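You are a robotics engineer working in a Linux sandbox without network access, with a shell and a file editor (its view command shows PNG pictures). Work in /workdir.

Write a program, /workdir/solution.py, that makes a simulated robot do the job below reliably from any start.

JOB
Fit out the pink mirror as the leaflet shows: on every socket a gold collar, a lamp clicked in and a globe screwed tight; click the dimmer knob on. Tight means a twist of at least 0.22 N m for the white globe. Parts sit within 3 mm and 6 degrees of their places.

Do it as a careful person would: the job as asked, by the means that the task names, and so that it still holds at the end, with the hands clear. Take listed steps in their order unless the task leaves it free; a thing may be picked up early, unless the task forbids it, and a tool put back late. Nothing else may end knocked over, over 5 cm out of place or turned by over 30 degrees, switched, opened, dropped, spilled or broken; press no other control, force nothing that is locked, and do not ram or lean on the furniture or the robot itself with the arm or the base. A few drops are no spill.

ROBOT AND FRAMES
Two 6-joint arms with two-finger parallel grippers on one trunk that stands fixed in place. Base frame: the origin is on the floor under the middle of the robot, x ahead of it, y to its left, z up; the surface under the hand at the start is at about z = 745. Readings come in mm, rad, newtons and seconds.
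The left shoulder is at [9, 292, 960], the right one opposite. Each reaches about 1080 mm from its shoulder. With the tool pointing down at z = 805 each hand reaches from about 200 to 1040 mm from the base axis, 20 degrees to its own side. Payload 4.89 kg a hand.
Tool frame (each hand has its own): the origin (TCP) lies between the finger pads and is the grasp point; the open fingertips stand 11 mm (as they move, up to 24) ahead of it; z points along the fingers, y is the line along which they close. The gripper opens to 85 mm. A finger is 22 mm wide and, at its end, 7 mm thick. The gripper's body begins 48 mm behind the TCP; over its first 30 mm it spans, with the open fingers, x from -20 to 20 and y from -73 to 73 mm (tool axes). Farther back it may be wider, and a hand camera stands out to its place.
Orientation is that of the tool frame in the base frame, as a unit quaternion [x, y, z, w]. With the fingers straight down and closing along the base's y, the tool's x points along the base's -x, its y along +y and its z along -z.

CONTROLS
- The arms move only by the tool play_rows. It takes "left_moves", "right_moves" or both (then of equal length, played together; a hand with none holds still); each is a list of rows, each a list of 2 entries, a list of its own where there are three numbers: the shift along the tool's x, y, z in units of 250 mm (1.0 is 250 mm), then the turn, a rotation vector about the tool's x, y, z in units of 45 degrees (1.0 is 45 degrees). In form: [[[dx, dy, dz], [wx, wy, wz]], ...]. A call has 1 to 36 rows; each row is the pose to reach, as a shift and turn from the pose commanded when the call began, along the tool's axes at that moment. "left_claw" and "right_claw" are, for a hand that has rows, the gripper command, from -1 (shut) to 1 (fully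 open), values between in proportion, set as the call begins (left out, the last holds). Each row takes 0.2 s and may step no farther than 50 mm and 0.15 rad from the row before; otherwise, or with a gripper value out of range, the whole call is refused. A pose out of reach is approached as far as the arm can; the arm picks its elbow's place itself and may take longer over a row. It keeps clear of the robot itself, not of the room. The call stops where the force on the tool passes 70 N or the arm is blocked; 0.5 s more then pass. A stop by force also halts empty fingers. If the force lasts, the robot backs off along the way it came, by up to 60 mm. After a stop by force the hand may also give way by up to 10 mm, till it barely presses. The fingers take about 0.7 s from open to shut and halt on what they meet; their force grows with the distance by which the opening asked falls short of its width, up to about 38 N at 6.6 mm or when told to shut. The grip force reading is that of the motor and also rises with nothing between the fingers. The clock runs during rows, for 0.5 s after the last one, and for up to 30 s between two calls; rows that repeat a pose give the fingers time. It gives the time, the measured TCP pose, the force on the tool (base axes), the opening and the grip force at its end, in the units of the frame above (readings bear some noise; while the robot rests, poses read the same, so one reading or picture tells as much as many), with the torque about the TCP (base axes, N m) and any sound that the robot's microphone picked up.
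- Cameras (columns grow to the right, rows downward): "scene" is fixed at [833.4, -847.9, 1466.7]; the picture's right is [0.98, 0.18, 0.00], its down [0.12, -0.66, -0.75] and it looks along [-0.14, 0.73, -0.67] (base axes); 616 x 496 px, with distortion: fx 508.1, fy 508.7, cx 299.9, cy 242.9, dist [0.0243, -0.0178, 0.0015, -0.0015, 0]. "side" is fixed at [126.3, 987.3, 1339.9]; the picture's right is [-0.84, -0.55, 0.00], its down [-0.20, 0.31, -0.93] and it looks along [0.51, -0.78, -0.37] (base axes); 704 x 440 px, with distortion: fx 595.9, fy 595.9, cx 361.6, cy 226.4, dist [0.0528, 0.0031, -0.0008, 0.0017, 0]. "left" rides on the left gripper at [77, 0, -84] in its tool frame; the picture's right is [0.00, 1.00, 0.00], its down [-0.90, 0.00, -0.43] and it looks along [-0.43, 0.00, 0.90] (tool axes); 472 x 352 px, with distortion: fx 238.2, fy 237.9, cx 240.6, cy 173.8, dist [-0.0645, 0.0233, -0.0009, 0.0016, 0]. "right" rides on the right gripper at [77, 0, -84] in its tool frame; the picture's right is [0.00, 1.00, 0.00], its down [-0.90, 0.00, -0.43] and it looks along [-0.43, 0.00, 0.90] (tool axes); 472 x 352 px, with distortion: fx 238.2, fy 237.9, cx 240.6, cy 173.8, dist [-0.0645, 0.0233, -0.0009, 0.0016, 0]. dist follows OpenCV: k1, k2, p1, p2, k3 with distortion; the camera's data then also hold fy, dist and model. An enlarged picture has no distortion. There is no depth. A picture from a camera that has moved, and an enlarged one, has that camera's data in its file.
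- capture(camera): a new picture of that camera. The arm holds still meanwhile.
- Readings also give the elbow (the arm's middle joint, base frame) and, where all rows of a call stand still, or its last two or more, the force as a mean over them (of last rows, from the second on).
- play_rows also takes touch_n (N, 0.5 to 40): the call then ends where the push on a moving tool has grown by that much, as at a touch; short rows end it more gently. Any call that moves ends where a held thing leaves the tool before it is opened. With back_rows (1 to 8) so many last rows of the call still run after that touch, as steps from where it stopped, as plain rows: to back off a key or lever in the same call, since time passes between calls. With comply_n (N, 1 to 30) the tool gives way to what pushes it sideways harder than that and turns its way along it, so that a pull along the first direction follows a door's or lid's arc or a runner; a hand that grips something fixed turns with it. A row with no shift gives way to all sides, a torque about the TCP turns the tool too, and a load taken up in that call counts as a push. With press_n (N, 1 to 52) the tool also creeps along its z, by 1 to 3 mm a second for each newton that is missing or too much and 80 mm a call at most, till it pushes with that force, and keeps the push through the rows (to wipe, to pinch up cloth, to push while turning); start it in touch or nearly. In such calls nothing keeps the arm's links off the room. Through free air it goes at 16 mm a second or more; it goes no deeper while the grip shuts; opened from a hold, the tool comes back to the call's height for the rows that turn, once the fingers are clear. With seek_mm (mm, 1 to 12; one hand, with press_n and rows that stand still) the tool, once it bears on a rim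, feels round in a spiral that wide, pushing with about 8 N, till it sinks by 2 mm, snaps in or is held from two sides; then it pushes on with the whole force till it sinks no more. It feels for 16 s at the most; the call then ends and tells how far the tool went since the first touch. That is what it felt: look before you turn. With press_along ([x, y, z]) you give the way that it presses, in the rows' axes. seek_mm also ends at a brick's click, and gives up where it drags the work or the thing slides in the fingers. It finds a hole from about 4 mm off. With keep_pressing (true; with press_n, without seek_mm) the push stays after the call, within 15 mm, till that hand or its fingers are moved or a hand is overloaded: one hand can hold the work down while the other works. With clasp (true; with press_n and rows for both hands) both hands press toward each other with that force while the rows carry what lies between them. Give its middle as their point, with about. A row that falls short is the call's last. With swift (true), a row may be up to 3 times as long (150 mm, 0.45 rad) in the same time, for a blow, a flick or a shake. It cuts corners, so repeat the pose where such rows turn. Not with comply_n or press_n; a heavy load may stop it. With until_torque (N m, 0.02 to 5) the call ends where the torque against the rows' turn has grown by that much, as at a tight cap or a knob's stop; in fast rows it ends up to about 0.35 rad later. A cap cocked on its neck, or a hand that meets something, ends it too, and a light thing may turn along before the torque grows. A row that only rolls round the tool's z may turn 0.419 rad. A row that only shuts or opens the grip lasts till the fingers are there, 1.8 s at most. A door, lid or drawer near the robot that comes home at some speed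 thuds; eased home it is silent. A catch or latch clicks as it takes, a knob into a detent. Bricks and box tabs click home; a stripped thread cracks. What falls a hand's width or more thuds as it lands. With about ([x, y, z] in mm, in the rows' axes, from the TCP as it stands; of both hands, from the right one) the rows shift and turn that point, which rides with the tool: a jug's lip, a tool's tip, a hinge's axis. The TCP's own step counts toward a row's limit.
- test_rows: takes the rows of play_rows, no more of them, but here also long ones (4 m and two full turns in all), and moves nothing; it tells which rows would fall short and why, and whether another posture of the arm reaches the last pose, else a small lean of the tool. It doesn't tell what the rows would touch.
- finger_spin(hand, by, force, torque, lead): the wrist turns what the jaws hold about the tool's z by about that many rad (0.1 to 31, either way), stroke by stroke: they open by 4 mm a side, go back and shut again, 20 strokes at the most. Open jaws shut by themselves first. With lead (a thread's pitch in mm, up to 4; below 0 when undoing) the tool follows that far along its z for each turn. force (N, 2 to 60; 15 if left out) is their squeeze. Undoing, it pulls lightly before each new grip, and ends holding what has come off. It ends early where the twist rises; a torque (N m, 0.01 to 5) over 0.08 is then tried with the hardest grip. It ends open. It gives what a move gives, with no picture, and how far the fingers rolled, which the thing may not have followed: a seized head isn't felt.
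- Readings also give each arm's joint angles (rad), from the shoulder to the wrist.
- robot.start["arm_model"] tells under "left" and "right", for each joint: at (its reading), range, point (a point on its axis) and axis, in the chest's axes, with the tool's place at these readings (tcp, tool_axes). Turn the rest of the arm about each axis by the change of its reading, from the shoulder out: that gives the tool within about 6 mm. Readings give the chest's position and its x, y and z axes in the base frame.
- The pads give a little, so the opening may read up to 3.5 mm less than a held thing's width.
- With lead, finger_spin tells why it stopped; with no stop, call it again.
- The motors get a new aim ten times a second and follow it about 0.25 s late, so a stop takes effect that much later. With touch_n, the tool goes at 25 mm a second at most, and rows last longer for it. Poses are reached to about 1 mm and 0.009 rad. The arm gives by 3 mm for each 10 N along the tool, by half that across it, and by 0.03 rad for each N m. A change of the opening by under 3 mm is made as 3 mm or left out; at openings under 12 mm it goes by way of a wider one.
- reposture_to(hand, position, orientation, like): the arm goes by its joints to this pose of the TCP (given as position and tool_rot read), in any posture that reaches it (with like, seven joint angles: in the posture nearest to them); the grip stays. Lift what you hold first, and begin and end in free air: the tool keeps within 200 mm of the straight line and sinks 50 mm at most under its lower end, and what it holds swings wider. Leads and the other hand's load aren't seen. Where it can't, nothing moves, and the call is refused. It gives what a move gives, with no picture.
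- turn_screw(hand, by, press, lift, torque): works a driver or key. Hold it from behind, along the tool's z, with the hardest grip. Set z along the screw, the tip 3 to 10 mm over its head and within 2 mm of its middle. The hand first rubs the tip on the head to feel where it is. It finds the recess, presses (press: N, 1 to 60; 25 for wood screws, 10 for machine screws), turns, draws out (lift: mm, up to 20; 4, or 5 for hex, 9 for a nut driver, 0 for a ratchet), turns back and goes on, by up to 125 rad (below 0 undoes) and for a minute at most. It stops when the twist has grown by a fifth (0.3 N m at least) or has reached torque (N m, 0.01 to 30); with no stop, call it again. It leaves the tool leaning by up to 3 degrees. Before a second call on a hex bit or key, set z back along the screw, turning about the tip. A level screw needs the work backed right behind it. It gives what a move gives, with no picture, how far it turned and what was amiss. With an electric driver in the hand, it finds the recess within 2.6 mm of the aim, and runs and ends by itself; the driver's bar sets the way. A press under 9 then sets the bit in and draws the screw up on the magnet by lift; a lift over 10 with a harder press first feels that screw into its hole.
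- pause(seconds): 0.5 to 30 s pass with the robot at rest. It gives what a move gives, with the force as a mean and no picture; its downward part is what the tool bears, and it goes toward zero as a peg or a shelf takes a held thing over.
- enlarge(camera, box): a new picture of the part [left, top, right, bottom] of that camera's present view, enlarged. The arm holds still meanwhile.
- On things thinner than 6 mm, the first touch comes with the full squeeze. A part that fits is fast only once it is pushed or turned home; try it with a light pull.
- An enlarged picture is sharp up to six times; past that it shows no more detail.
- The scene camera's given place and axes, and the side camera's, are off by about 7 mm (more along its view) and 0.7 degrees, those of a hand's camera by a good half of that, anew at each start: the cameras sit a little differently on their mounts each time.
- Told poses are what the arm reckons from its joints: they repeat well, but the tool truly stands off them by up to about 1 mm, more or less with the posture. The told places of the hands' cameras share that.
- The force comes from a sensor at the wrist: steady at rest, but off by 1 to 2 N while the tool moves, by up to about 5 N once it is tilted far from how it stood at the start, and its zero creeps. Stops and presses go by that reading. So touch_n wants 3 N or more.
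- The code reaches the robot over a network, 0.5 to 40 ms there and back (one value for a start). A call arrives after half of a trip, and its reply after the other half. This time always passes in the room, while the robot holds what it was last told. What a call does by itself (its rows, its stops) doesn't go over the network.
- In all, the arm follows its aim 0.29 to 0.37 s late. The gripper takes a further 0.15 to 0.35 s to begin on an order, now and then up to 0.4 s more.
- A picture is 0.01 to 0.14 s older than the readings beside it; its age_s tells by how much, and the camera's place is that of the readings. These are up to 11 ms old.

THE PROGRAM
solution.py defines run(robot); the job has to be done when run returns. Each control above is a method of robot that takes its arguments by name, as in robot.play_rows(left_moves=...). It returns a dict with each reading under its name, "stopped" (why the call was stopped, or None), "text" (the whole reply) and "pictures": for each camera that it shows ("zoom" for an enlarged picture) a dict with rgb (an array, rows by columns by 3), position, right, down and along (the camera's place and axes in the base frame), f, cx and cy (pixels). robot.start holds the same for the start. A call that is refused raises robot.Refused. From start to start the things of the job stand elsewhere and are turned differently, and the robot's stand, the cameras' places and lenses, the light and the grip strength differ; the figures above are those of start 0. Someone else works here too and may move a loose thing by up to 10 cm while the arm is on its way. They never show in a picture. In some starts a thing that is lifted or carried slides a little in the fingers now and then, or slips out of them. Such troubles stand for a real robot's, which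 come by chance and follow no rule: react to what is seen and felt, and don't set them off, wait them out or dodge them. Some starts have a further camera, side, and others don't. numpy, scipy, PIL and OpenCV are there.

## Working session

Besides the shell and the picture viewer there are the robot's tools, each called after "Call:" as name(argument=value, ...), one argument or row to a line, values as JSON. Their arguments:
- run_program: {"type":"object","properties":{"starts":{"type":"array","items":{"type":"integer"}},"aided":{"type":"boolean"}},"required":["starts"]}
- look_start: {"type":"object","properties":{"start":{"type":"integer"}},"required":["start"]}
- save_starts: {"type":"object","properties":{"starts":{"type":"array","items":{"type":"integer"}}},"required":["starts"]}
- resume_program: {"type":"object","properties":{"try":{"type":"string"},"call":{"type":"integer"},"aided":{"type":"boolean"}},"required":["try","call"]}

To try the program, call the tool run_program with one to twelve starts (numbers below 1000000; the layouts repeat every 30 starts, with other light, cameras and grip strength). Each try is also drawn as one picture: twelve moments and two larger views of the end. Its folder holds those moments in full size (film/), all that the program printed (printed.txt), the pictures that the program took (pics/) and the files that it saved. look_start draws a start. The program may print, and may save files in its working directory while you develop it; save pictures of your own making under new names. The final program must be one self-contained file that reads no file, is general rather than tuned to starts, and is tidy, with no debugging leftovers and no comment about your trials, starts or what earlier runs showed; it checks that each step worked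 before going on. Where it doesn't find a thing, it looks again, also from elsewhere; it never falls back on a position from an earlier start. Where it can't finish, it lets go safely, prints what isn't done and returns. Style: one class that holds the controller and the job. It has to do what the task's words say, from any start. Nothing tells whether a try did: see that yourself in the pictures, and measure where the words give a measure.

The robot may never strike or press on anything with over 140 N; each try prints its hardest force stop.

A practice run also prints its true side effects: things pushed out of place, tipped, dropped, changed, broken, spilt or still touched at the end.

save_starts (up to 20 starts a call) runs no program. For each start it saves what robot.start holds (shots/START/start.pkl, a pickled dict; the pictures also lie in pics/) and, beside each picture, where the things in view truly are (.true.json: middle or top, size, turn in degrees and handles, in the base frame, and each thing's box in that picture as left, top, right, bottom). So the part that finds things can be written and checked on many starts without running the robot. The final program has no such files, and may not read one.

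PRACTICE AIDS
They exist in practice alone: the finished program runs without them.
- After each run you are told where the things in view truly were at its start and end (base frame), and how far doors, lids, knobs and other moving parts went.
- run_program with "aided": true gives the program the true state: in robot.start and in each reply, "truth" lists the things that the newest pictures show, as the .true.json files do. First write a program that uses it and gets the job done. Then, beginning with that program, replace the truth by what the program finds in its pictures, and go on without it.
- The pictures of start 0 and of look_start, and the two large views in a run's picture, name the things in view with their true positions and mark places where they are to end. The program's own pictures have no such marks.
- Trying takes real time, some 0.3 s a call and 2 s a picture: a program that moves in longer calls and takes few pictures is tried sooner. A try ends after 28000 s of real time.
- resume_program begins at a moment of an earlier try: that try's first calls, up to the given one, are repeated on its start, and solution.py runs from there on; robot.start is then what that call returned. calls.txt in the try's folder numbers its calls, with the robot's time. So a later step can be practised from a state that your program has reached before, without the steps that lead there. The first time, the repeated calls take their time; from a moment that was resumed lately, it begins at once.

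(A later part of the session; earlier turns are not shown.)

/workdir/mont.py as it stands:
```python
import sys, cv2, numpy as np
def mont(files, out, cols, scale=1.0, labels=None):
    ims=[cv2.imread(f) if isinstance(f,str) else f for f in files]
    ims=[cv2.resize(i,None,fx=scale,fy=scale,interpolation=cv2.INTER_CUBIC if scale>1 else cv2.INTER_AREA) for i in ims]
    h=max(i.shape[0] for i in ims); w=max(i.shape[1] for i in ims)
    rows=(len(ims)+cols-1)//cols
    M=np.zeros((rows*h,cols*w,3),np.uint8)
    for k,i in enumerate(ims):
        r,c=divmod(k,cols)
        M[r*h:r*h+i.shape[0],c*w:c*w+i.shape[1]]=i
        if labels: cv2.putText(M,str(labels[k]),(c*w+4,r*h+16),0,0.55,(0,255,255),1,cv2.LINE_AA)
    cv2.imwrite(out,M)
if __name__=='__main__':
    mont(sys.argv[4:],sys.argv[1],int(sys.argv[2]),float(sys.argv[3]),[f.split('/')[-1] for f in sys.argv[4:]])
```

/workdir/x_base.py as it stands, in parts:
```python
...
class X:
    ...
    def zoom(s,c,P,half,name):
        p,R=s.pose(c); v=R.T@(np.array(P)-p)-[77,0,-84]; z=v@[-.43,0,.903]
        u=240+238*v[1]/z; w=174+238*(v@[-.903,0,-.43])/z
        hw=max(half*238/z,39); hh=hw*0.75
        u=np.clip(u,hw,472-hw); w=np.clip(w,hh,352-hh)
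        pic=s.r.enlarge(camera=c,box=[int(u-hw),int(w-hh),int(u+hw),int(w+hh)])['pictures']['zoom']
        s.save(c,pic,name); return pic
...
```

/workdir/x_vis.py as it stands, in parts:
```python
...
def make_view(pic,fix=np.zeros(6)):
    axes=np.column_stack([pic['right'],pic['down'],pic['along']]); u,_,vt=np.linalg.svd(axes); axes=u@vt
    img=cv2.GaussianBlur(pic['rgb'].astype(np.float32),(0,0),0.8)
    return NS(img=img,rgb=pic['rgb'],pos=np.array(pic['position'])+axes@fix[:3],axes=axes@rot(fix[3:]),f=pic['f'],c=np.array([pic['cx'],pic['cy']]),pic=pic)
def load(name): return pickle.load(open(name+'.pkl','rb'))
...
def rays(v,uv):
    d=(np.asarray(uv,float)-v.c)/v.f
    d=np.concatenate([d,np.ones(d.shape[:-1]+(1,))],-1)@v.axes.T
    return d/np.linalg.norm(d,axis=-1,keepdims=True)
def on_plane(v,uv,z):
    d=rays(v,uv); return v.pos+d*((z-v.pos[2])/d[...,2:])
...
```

View /workdir/v/a.png

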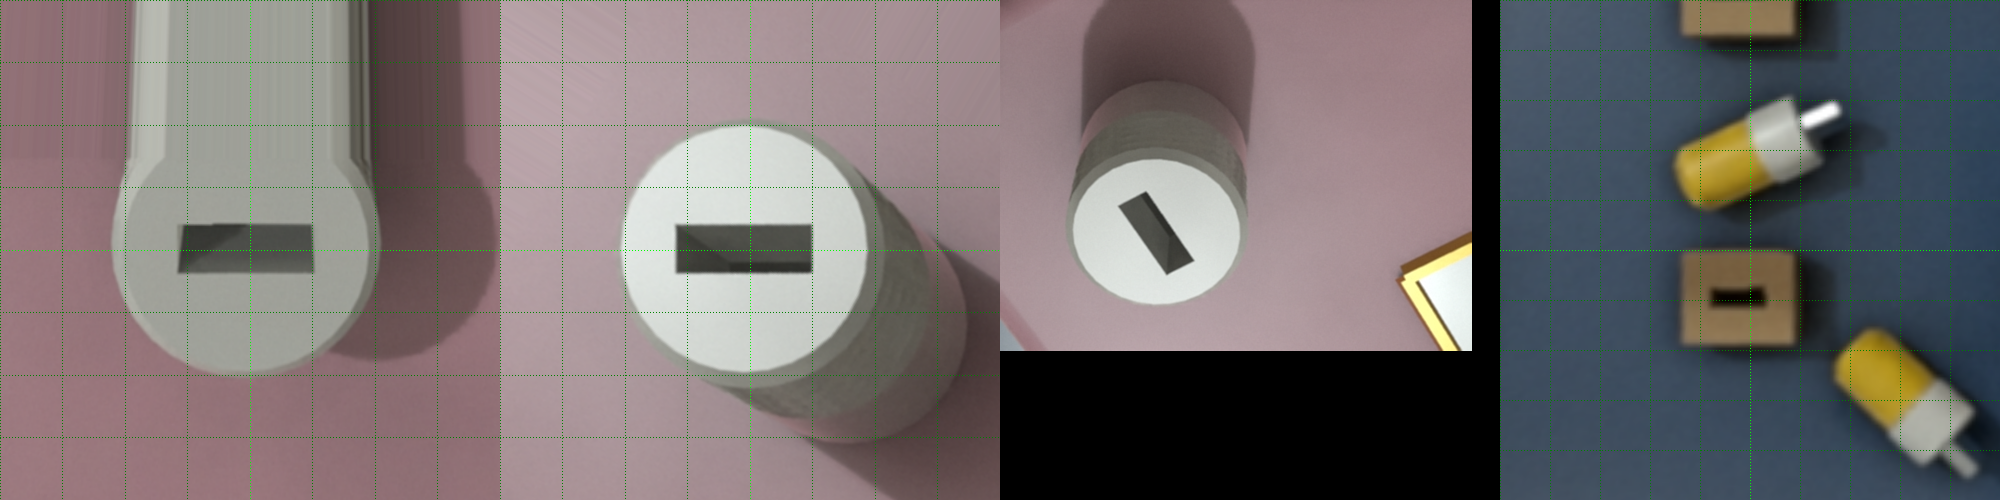

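```bash
mkdir -p /workdir/src; cd /workdir
cat > src/a_head.py <<'E'
"""Fit out the pink vanity mirror: six collars, six lamps, six globes, then the knob.

Things are found by fitting their known outlines to pictures from the hand cameras. A part that
stands is picked from above and fitted by the same hand. One that lies is picked by one hand and
passed to the other, which then holds it along its axis. One that is out of reach, or lies
awkwardly, is first set down on a free spot. Lengths are in mm and angles in rad.
"""
from types import SimpleNamespace as Record

import cv2
import numpy as np
from scipy import ndimage
from scipy.optimize import least_squares
from scipy.spatial.transform import Rotation

HANDS = ("left", "right")
OTHER = {"left": "right", "right": "left"}
SIDE = {"left": 1.0, "right": -1.0}
UP = np.array([0.0, 0.0, 1.0])


# ---------------------------------------------------------------- geometry

def unit(v):
    v = np.asarray(v, float)
    return v / np.maximum(np.linalg.norm(v, axis=-1, keepdims=True), 1e-9)


def rot(vector):
    return Rotation.from_rotvec(vector).as_matrix()


def rotvec(matrix):
    return Rotation.from_matrix(matrix).as_rotvec()


def angle(a, b):
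    return np.arccos(np.clip(unit(a) @ unit(b), -1, 1))


def swing(a, b):
    """The shortest rotation vector that takes direction a to direction b."""
    return unit(np.cross(a, b)) * angle(a, b)


def frame(z, x):
    """Axes with this z, and with x as near to the given one as can be."""
    z = unit(z)
    y = unit(np.cross(z, x))
    return np.column_stack([np.cross(y, z), y, z])


def heading(yaw):
    return np.stack([np.cos(yaw), np.sin(yaw), 0 * yaw], -1)


def bearing(v):
    return np.arctan2(v[1], v[0])


def apart(a, b):
    """Distance as seen from above."""
    return np.linalg.norm(np.asarray(a)[..., :2] - np.asarray(b)[..., :2], axis=-1)


def turns(count):
    return np.arange(count) * 2 * np.pi / count


def circle(radius, height, count):
    return heading(turns(count)) * radius + UP * height


def lattice(xs, ys, z=0.0):
    x, y = np.meshgrid(xs, ys, indexing="ij")
    return np.stack([x, y, np.full(x.shape, z)], -1).astype(float)


def within(points, plate, margin=0.0):
    """Whether the points lie over a rectangular plate (p, R, half sizes)."""
    local = (points - plate.p) @ plate.R
    return (np.abs(local[..., :2]) < plate.half + margin).all(-1)


# ---------------------------------------------------------------- shapes

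def rectangle(x0, x1, y0, y1, z):
    corners = [(x0, y0, z), (x1, y0, z), (x1, y1, z), (x0, y1, z)]
    return list(zip(corners, corners[1:] + corners[:1]))


def model(gap, rings=(), drums=(), ball=None, block=None, lines=(), bore=0.0, **facts):
    """A rigid shape round its z axis, with sample points on its edges.

    rings are (height, radius), drums (bottom, top, radius), ball (height, radius), block
    (bottom, top, half length, half width) and lines pairs of end points.
    """
    lines = list(lines)
    if block:
        low, high, a, b = block
        bottom, top = rectangle(-a, a, -b, b, low), rectangle(-a, a, -b, b, high)
        lines += bottom + top + [(u[0], v[0]) for u, v in zip(bottom, top)]
    points, tangents = [], []
    for height, radius in rings:
        ring = circle(radius, height, int(2 * np.pi * radius / gap))
        points.append(ring)
        tangents.append(unit(np.cross(UP, ring)))
    for start, end in np.array(lines, float):
        count = int(2 * np.linalg.norm(end - start) / gap) + 1
        points.append(start + np.outer((np.arange(count) + 0.5) / count, end - start))
        tangents.append(np.tile(unit(end - start), (count, 1)))
    walls = [(height, radius, side) for low, high, radius in drums
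             for height in np.arange(low + gap / 4, high, gap / 2) for side in (1, -1)]
    return Record(points=np.vstack(points), tangents=np.vstack(tangents), drums=drums, ball=ball,
                  walls=np.reshape(walls, (-1, 3)), block=block, bore=bore, **facts)


def inside(shape, points, slack=0.15):
    x, y, height = np.moveaxis(points, -1, 0)
    radius = np.hypot(x, y)
    hit = np.zeros(height.shape, bool)
    for low, high, outer in shape.drums:
        hit |= ((height > low + slack) & (height < high - slack) & (radius < outer - slack)
                & (radius >= shape.bore))
    if shape.ball:
        hit |= np.hypot(radius, height - shape.ball[0]) < shape.ball[1] - slack
    if shape.block:
        low, high, a, b = shape.block
        hit |= ((height > low + slack) & (height < high - slack) & (np.abs(x) < a - slack)
                & (np.abs(y) < b - slack))
    return hit


def outline(shape, eyes):
    """Edge points, their tangents and which of them show, for each eye in the shape's axes."""
    height, radius, side = shape.walls.T
    across = np.maximum(np.hypot(eyes[:, :1], eyes[:, 1:2]), radius)
    grazing = heading(np.arctan2(eyes[:, 1:2], eyes[:, :1]) + side * np.arccos(radius / across))
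    points = [np.tile(shape.points, (len(eyes), 1, 1)),
              grazing * radius[:, None] + UP * height[:, None]]
    tangents = [np.tile(shape.tangents, (len(eyes), 1, 1)), 0 * grazing + UP]
    if shape.ball:
        centre, radius = UP * shape.ball[0], shape.ball[1]
        sight = eyes[:, None] - centre
        sine = radius / np.linalg.norm(sight, axis=-1, keepdims=True)
        sight = unit(sight)
        u = unit(np.cross(sight, [0.8, 0.55, 0.25]))
        spokes = np.cos(turns(48))[:, None] * u + np.sin(turns(48))[:, None] * np.cross(sight, u)
        points.append(centre + radius * (spokes * np.sqrt(1 - sine ** 2) + sight * sine))
        tangents.append(np.cross(sight, spokes))
    points = np.concatenate(points, 1)
    steps = np.array([0, 1, 2.5, 5, 8, 12, 18, 26])[:, None]
    sight_lines = points[:, :, None] + unit(eyes[:, None] - points)[:, :, None] * steps
    return points, np.concatenate(tangents, 1), ~inside(shape, sight_lines).any(-1)


# A part's origin is the middle of the face that it sits on. core is the height of the point by
# which it is spotted, spots are points that show its tint, and poses are the ways that it rests
# as (tilt of its axis in degrees, number of headings to try, height of the core).
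LAMP_BODY = dict(rings=[(0, 7.5), (10, 7.5), (25.2, 6.8), (27, 5)],
                 drums=[(0, 10, 7.5), (10, 25.2, 6.8)], core=18.0, tint="yellow",
                 spots=np.outer([13, 18, 23], UP))
SHAPES = {
    "collar": model(3.0, rings=[(9, 20.5), (9, 12.7), (0, 20.5)], drums=[(0, 9, 20.5)], bore=11.5,
                    core=6.0, tint="gold", spots=circle(16.5, 9, 10),
                    poses=[(0, 1, 6), (20, 8, 7)]),
    "lamp": model(2.0, **LAMP_BODY, poses=[(93, 16, 7), (120, 12, 7), (65, 12, 12), (0, 1, 30)]),
    "globe": model(3.0, rings=[(0, 15.3), (0, 11.5)], drums=[(0, 15, 15.3)], ball=(30.5, 22.5),
                   core=30.5, tint="white", spots=circle(10, 30.5, 6),
                   poses=[(82, 18, 22), (112, 12, 20), (55, 12, 24), (0, 1, 30.5)]),
    "knob": model(2.5, rings=[(0, 12.5), (14.8, 12.5), (15.8, 11.5)], drums=[(0, 14.8, 12.5)],
                  core=8.0, tint="black", spots=circle(7, 8, 6),
                  poses=[(0, 1, 8), (25, 8, 8), (90, 12, 12.5)]),
    "holder": model(4.0, block=(0, 12, 9.5, 11.5), core=10.0, tint="brown",
                    spots=lattice([-7, 7], [-9, 0, 9], 12).reshape(-1, 3), poses=[(0, 4, 10)]),
}
BLADED_LAMP = model(2.0, **LAMP_BODY, block=(-8, 0, 5, 1.4))


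# ---------------------------------------------------------------- pictures

def place_camera(picture, mount):
    """The camera of a picture, corrected for how it sits on its mount (shift and turn)."""
    u, _, vt = np.linalg.svd(np.column_stack([picture[k] for k in ("right", "down", "along")]))
    return Record(eye=np.asarray(picture["position"]) + u @ vt @ mount[:3],
                  axes=u @ vt @ rot(mount[3:]), focus=picture["f"],
                  centre=np.array([picture["cx"], picture["cy"]]), picture=picture)


def table_colour(picture):
    """The colour of the plain, light surfaces that fill most of a wide picture."""
    rgb = picture["rgb"].reshape(-1, 3) + 1.0
    light = rgb[rgb.sum(1) > np.median(rgb.sum(1))]
    return np.median(light / light[:, 1:2], 0) * np.median(light[:, 1])


def develop(view, white):
    """Add to a view the masks of its tints and its edge field (doubled-angle gradient)."""
    rgb = cv2.GaussianBlur((view.picture["rgb"] / white).astype(np.float32), (0, 0), 0.9)
    total = rgb.sum(-1) + 0.1
    red, yellow = (rgb[..., 0] - rgb[..., 1]) / total, (rgb[..., 1] - rgb[..., 2]) / total
    grey = (np.abs(red) < 0.04) & (np.abs(yellow) < 0.045)
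    view.tints = {name: mask.astype(np.float32) for name, mask in dict(
        gold=(yellow > 0.12) | ((yellow > 0.04) & (total > 3.8)), yellow=yellow > 0.19,
        brown=(yellow > 0.04) & (yellow < 0.15) & (red > 0.03) & (total < 3.8),
        pink=(red > 0.05) & (yellow < 0.03), blue=red + yellow < -0.08,
        white=grey & (total > 1.2), black=(red + yellow > -0.1) & (yellow < 0.05) & (total < 1.3),
    ).items()}
    gx, gy = (cv2.Sobel(np.sqrt(rgb), cv2.CV_32F, *order) for order in ((1, 0), (0, 1)))
    noise = 8 * np.median((gx * gx + gy * gy).sum(-1)) + 0.003
    view.edges = np.dstack([(gx * gx - gy * gy).sum(-1), (2 * gx * gy).sum(-1)]) / noise
    view.size = np.array(rgb.shape[1::-1])
    return view


def project(view, points):
    local = (points - view.eye) @ view.axes
    return local[..., :2] / np.maximum(local[..., 2:], 1.0) * view.focus + view.centre


def shows(view, points, border=2):
    pixels = project(view, points)
    return ((pixels > border) & (pixels < view.size - 1 - border)).all(-1)


def sample(image, pixels, kind=cv2.INTER_LINEAR):
    grid = pixels.reshape(len(pixels), -1, 2).astype(np.float32)
    return cv2.remap(image, grid, None, kind).reshape(pixels.shape[:-1] + image.shape[2:])


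def edge_evidence(view, pixels, along, kind=cv2.INTER_LINEAR):
    """0 to 1: how clearly an edge runs through the pixels in the direction along."""
    field = sample(view.edges, pixels, kind)
    x, y = np.moveaxis(unit(along), -1, 0)
    energy = 2 * (field[..., 0] * (y * y - x * x) - field[..., 1] * 2 * x * y)
    energy = np.maximum(energy - np.hypot(field[..., 0], field[..., 1]), 0)
    return energy / (energy + 1)


def roundness(view, centres, radius):
    """How much of the outline of a ball at each centre the picture shows."""
    sight = unit(centres - view.eye)[:, :, None]
    u = unit(np.cross(sight, [1, 0, 0]))
    spokes = np.cos(turns(20))[:, None] * u + np.sin(turns(20))[:, None] * np.cross(sight, u)
    rim = centres[:, :, None] + spokes * radius
    along = project(view, rim + np.cross(sight, spokes)) - project(view, rim)
    return np.max([edge_evidence(view, project(view, rim + spokes * slack), along)
                   for slack in (-1.2, 0, 1.2)], 0).mean(-1)


def fit(shape, views, p, R, reaches, hold=(0.02, 0.02, 0.02, 2, 2, 2)):
    """Pull guessed poses onto the pictures' edges and return the best, with its quality (0 to 1).

    reaches are the search widths of the rounds; hold is how stiffly each guess keeps its place
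    along and about x, y and z.
    """
    p, R = np.reshape(p, (-1, 3)), np.reshape(R, (-1, 3, 3))
    moved = np.zeros((len(p), 6))
    for reach in reaches:
        pixel = min(np.linalg.norm(p[0] - view.eye) / view.focus for view in views)
        reach = max(reach, 2 * pixel)
        steps = np.linspace(-reach, reach, 2 * int(np.clip(reach / pixel, 7, 20)) + 1)
        jacobian, peaks, seen = [], [], []
        for view in views:
            local, tangent, visible = outline(shape, np.einsum("bij,bi->bj", R, view.eye - p))
            arm, tangent = local @ R.transpose(0, 2, 1), tangent @ R.transpose(0, 2, 1)
            points = arm + p[:, None]
            normal = unit(np.cross(tangent, points - view.eye))
            pixels = project(view, points)[:, :, None]
            along = project(view, points + tangent)[:, :, None] - pixels
            across = project(view, points + normal)[:, :, None] - pixels
            evidence = edge_evidence(view, pixels + across * steps[:, None], along, cv2.INTER_CUBIC)
            middle = evidence[..., 1:-1]
            crest = (middle >= evidence[..., :-2]) & (middle > evidence[..., 2:])
            seen.append(visible & shows(view, points))
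            peaks.append(middle * crest * seen[-1][..., None])
            jacobian.append(np.concatenate([normal, np.cross(arm, normal)], -1))
        jacobian, peaks, seen = (np.concatenate(each, 1) for each in (jacobian, peaks, seen))
        change = np.zeros((len(p), 6, 1))
        for width in (0.6, 0.45, 0.35, 0.3):
            pull = peaks * np.exp(-0.5 * ((steps[1:-1] - jacobian @ change) / (width * reach)) ** 2)
            target = (pull @ steps[1:-1] / (pull.sum(-1) + 1e-6))[..., None]
            weighted = (jacobian * pull.max(-1, keepdims=True)).transpose(0, 2, 1)
            change = np.linalg.solve(weighted @ jacobian + np.diag(hold),
                                     weighted @ target - (moved * hold)[..., None])
        moved = moved + change[..., 0]
        p, R = p + change[:, :3, 0], rot(change[:, 3:, 0]) @ R
        quality = pull.max(-1).sum(1) / np.maximum(seen.sum(1), 20)
        tint = np.ones(len(p))
        if shape.tint:
            spots = p[:, None] + shape.spots @ R.transpose(0, 2, 1)
            tint = (sum(sample(view.tints[shape.tint], project(view, spots)).sum(1) for view in views)
                    / np.maximum(sum(shows(view, spots).sum(1) for view in views), 1))
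        quality = quality * np.minimum(1, 0.2 + tint)
        best = np.argsort(-(quality - 0.25) * seen.sum(1))[:len(p) // 3 + 1]
        p, R, moved, quality = p[best], R[best], moved[best], quality[best]
    return Record(p=p[0], R=R[0], quality=quality[0])


def guesses(shape, view, point, floor):
    """The poses in which a thing might rest on a floor, seen in the direction of this point."""
    places, axes = [], []
    for tilt, count, height in shape.poses:
        core = view.eye + (point - view.eye) * (floor + height - view.eye[2]) / (point - view.eye)[2]
        for yaw in turns(count) / (2 if shape.block else 1):
            axes.append(rot(UP * yaw) @ rot([0, np.radians(tilt), 0]))
            places.append(core - axes[-1][:, 2] * shape.core)
    return np.array(places), np.array(axes)


def spot(kind, view, ground, step):
    """Points of a lattice over the ground at which a thing of this kind seems to lie."""
    shape = SHAPES[kind]
    points = ground + UP * shape.poses[0][2]
    tint = sample(view.tints[shape.tint], project(view, points))
    radius = apart(lattice(*[np.arange(-12, 13) * step] * 2), UP)
    inner, outer, needed = {"collar": (12, 20, 0.55), "lamp": (0, 5.5, 0.6), "globe": (0, 16, 0.8),
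                            "knob": (0, 10, 0.8), "holder": (0, 9, 0.55)}[kind]
    patch = (radius >= inner) & (radius <= outer)
    response = cv2.filter2D(tint, -1, patch / patch.sum(), borderType=cv2.BORDER_CONSTANT)
    likely = response > needed
    if kind == "globe":
        response = roundness(view, points, shape.ball[1])
        likely &= response > 0.3
    response = ndimage.gaussian_filter(response, 0.6 if kind == "globe" else 1.5)
    peaks = likely & (response == ndimage.maximum_filter(response, int(1.6 * outer / step) | 1))
    return points[peaks][np.argsort(-response[peaks])]
E
cat > t_det0.py <<'E'
import sys,glob,json,time; sys.path.insert(0,'/workdir/src')
from a_head import *
from mont import mont
np.set_printoptions(precision=1,suppress=True,linewidth=200)
def jp(f):
    j=json.load(open(f[:-4]+'.json')); j['rgb']=cv2.imread(f)[:,:,::-1]; return j
COL=dict(collar=(0,0,255),lamp=(255,0,255),globe=(0,0,255),knob=(0,255,0),holder=(255,255,0))
def draw(im,v,kind,t,shape=None):
    L,_,s=outline(shape or SHAPES[kind],(t.R.T@(v.eye-t.p))[None])
    for u in project(v,L[s]@t.R.T+t.p): cv2.circle(im,tuple((u*16).astype(int)),10,COL.get(kind,(0,0,255)),-1,cv2.LINE_AA,4)
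    u=project(v,t.p).astype(int); cv2.putText(im,'%d'%(t.quality*100),tuple(u+[8,-8]),0,.45,(0,255,255),1,cv2.LINE_AA)
if __name__=='__main__':
  ims=[]
  for s in map(int,sys.argv[1:]):
    z=sorted(glob.glob(f'runs/004_start{s}/pics/*zoom.png'))
    for k in(1,2,3,4):
        pic=jp(z[k]); white=table_colour(jp(z[0 if k<3 else 5])); t0=time.time()
        v=develop(place_camera(pic,np.zeros(6)),white); im=pic['rgb'][:,:,::-1].copy()
        d=np.r_[(v.size/2-v.centre)/v.focus,1]@v.axes.T; c=v.eye+d*(754-v.eye[2])/d[2]
        G=lattice(c[0]+np.arange(-150,200,2.),c[1]+np.arange(-220,220,2.),752); n=0
        for kind,sh in SHAPES.items():
            for pt in spot(kind,v,G,2.)[:10]:
                t=fit(sh,[v],*guesses(sh,v,pt,752),(5,3,1.5,1),hold=(.02,.02,1,2,2,2) if kind!='holder' else (.02,.02,1,1e5,1e5,2)); n+=1
                if t.quality>.2: draw(im,v,kind,t)
        print(s,k,n,'%.1f'%(time.time()-t0),end=' | '); ims.append(im)
  mont(ims,'v/a.png',4,1)
E
python3 t_det0.py 0 1 2 3
```

```text
0 1 17 0.7 | 0 2 13 0.6 | 0 3 14 0.7 | 0 4 5 0.5 | 1 1 14 0.5 | 1 2 15 0.6 | 1 3 7 0.5 | 1 4 7 0.6 | 2 1 14 0.6 | 2 2 13 0.6 | 2 3 13 0.7 | 2 4 5 0.5 | 3 1 19 0.6 | 3 2 13 0.6 | 3 3 9 0.7 | 3 4 7 0.5 | 
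```

View /workdir/v/a.png

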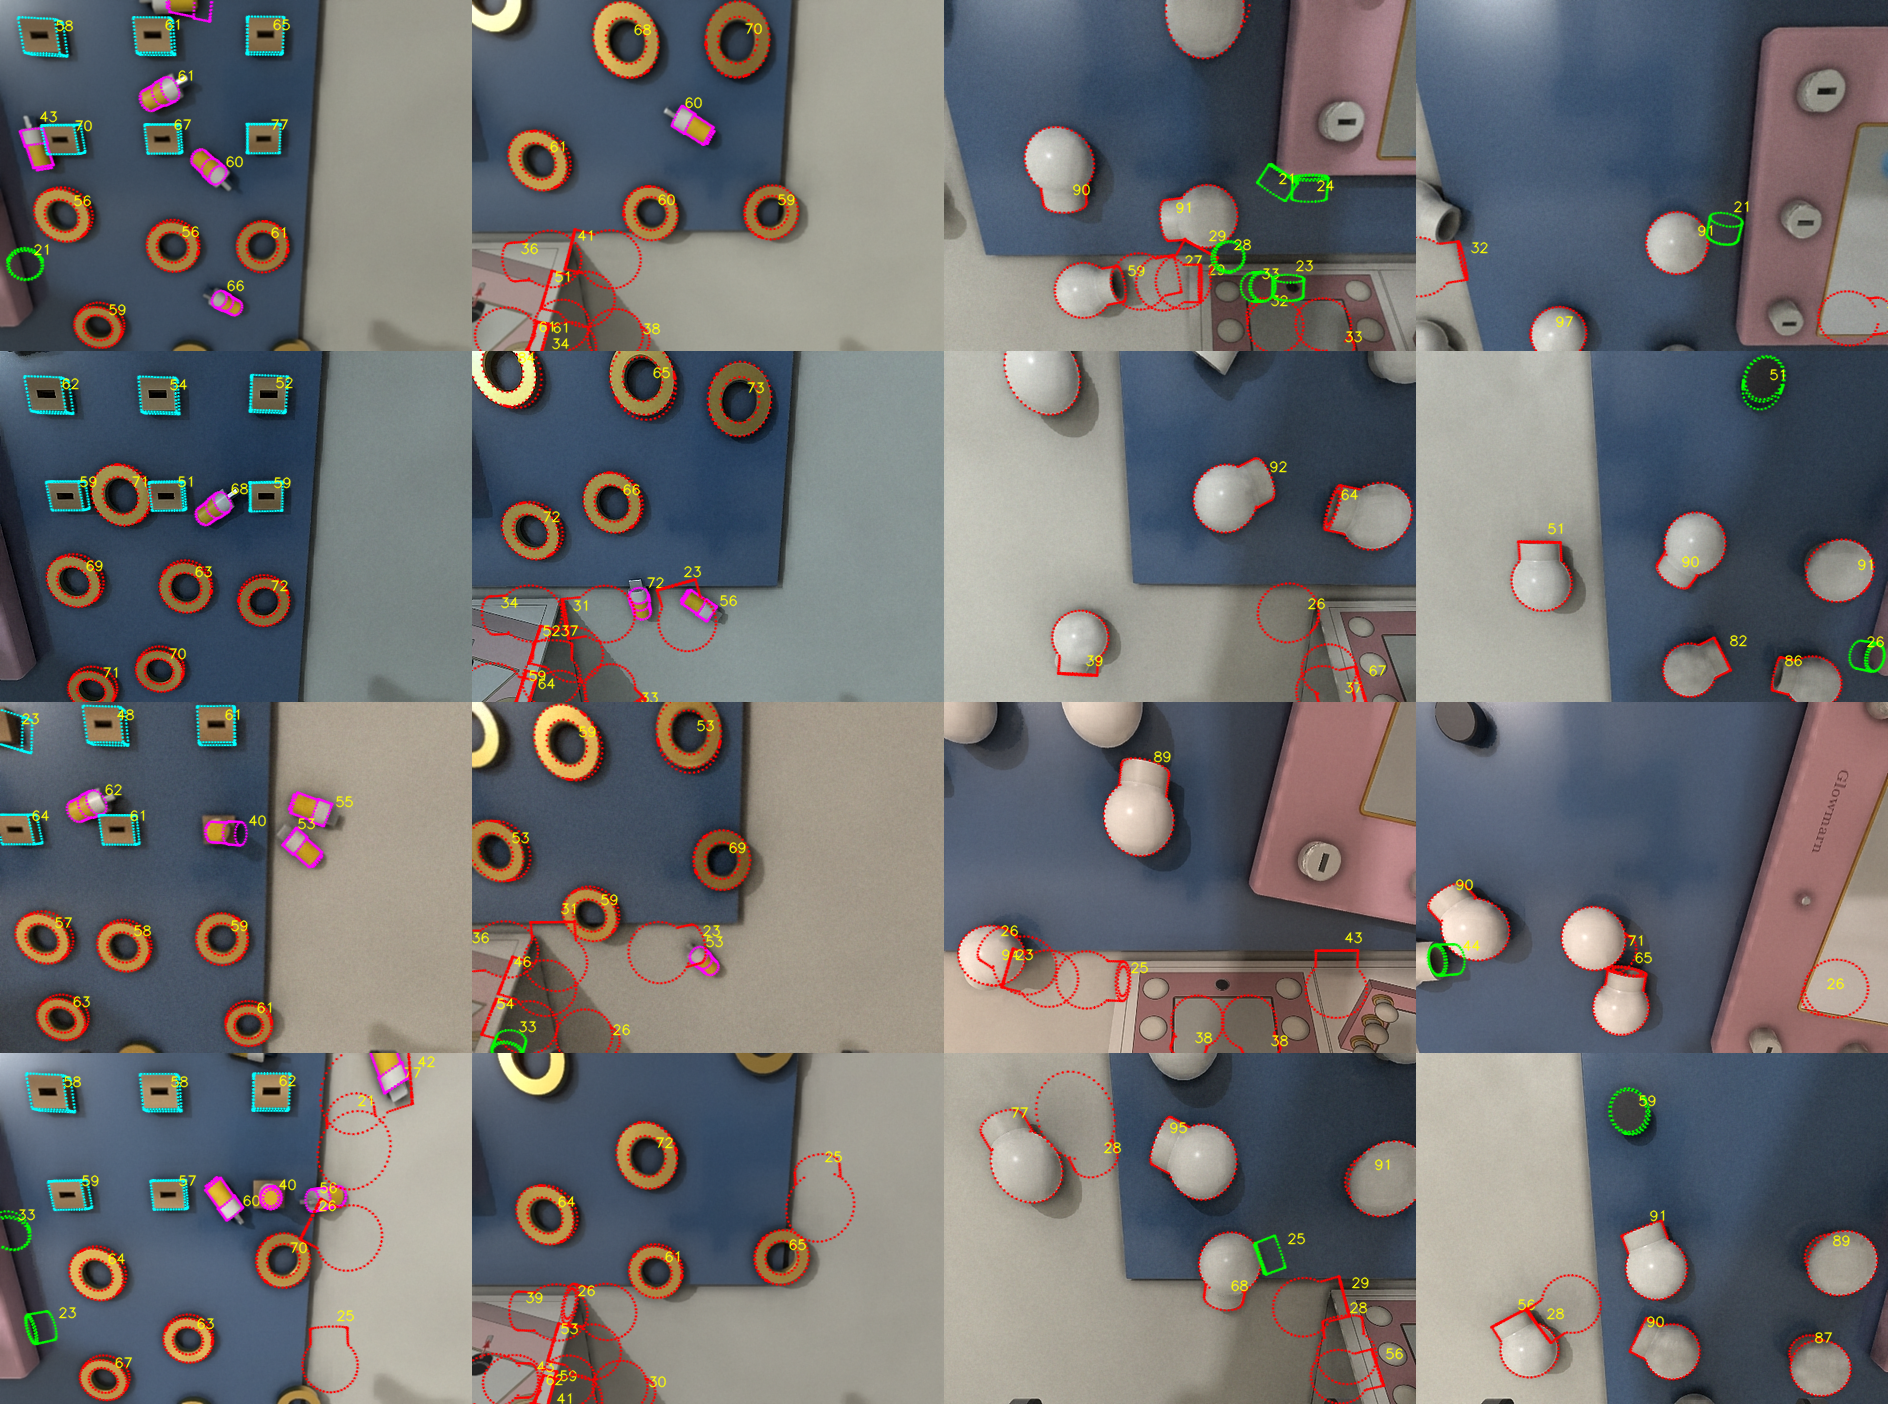

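```bash
cd /workdir; cat > /tmp/m.py <<'E'
import sys,glob; sys.path.insert(0,'/workdir')
from x_vis import *
from mont import mont
def jv(f,c=None):
    j=json.load(open(f[:-4]+'.json')); j['rgb']=cv2.imread(f)[:,:,::-1]; return make_view(j,np.load(f'fix0_{c}.npy') if c else np.zeros(6))
f=sorted(glob.glob('runs/011_start0/pics/*zoom.png'))[-1]; v=jv(f); print(v.rgb.shape)
b=on_plane(v,np.array([[255,480],[252,215.]]),745); print('bottom',b)
for uv,y in(((526,278),b[0,1]),((441,20),b[1,1])):
    d=rays(v,np.array(uv,float)); print('top',v.pos+d*(y-v.pos[1])/d[1])
print('mat back',on_plane(v,np.array([[247,400.]]),754), 'wall',on_plane(v,np.array([[478,480.],[382,45]]),745))
def rect(v,c,half,res,z,grid):
    g=np.arange(-half,half,res); X,Y=np.meshgrid(g,g,indexing='ij'); G=np.stack([c[0]+X,c[1]+Y,0*X+z],-1)
    im=sample(v.rgb.astype(np.float32),project(v,G)).astype(np.uint8)[:,:,::-1].copy()
    for k in np.arange(-half,half,grid):
        i=int((k+half)/res); col=(0,255,0) if abs(k)<1e-6 else (0,130,0)
        im[i,::3]=col; im[::3,i]=col
    return im
for n in ('left_3_sock',):
    v=make_view(load('runs/005_start0/'+n),np.load('fix0_left.npy')); print(on_plane(v,np.array([[400,277],[418,282.]]),786)-[755,-40,0])
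p=load('runs/003_start0/b_m'); print({k:v for k,v in p.items() if k!='rgb'})
ims=[]
for n in('left_5_full','right_5_full'):
    p=load('runs/005_start0/'+n); K=np.array([[p['f'],0,p['cx']],[0,p['fy'],p['cy']],[0,0,1]]); p['rgb']=cv2.undistort(p['rgb'],K,np.array(p['dist']))
    ims.append(rect(make_view(p,np.load(f'fix0_{n.split("_")[0]}.npy')),[755,-40],160,.4,785,20))
mont(ims,'v/a.png',2,1)
E
python3 /tmp/m.py
```

```text
(500, 616, 3)
bottom [[ 959.18 -262.03  745.  ]
 [ 958.43  142.8   745.  ]]
top [1103.43 -262.03 1010.93]
top [1102.    142.8  1011.79]
mat back [[ 950.64 -172.62  754.  ]] wall [[1158.99 -225.13  745.  ]
 [1157.73  619.42  745.  ]]
[[-59.42  83.66 786.  ]
 [-57.68  81.73 786.  ]]
{'position': array([613. ,  39.6, 963.9]), 'right': array([-0.,  1., -0.]), 'down': array([0.9 , 0.  , 0.43]), 'along': array([ 0.43, -0.  , -0.9 ]), 'f': 238.2, 'cx': 240.6, 'cy': 173.8, 'fy': 237.9, 'dist': array([-0.06,  0.02, -0.  ,  0.  ,  0.  ]), 'model': 'radial', 'age_s': 0.041}
```

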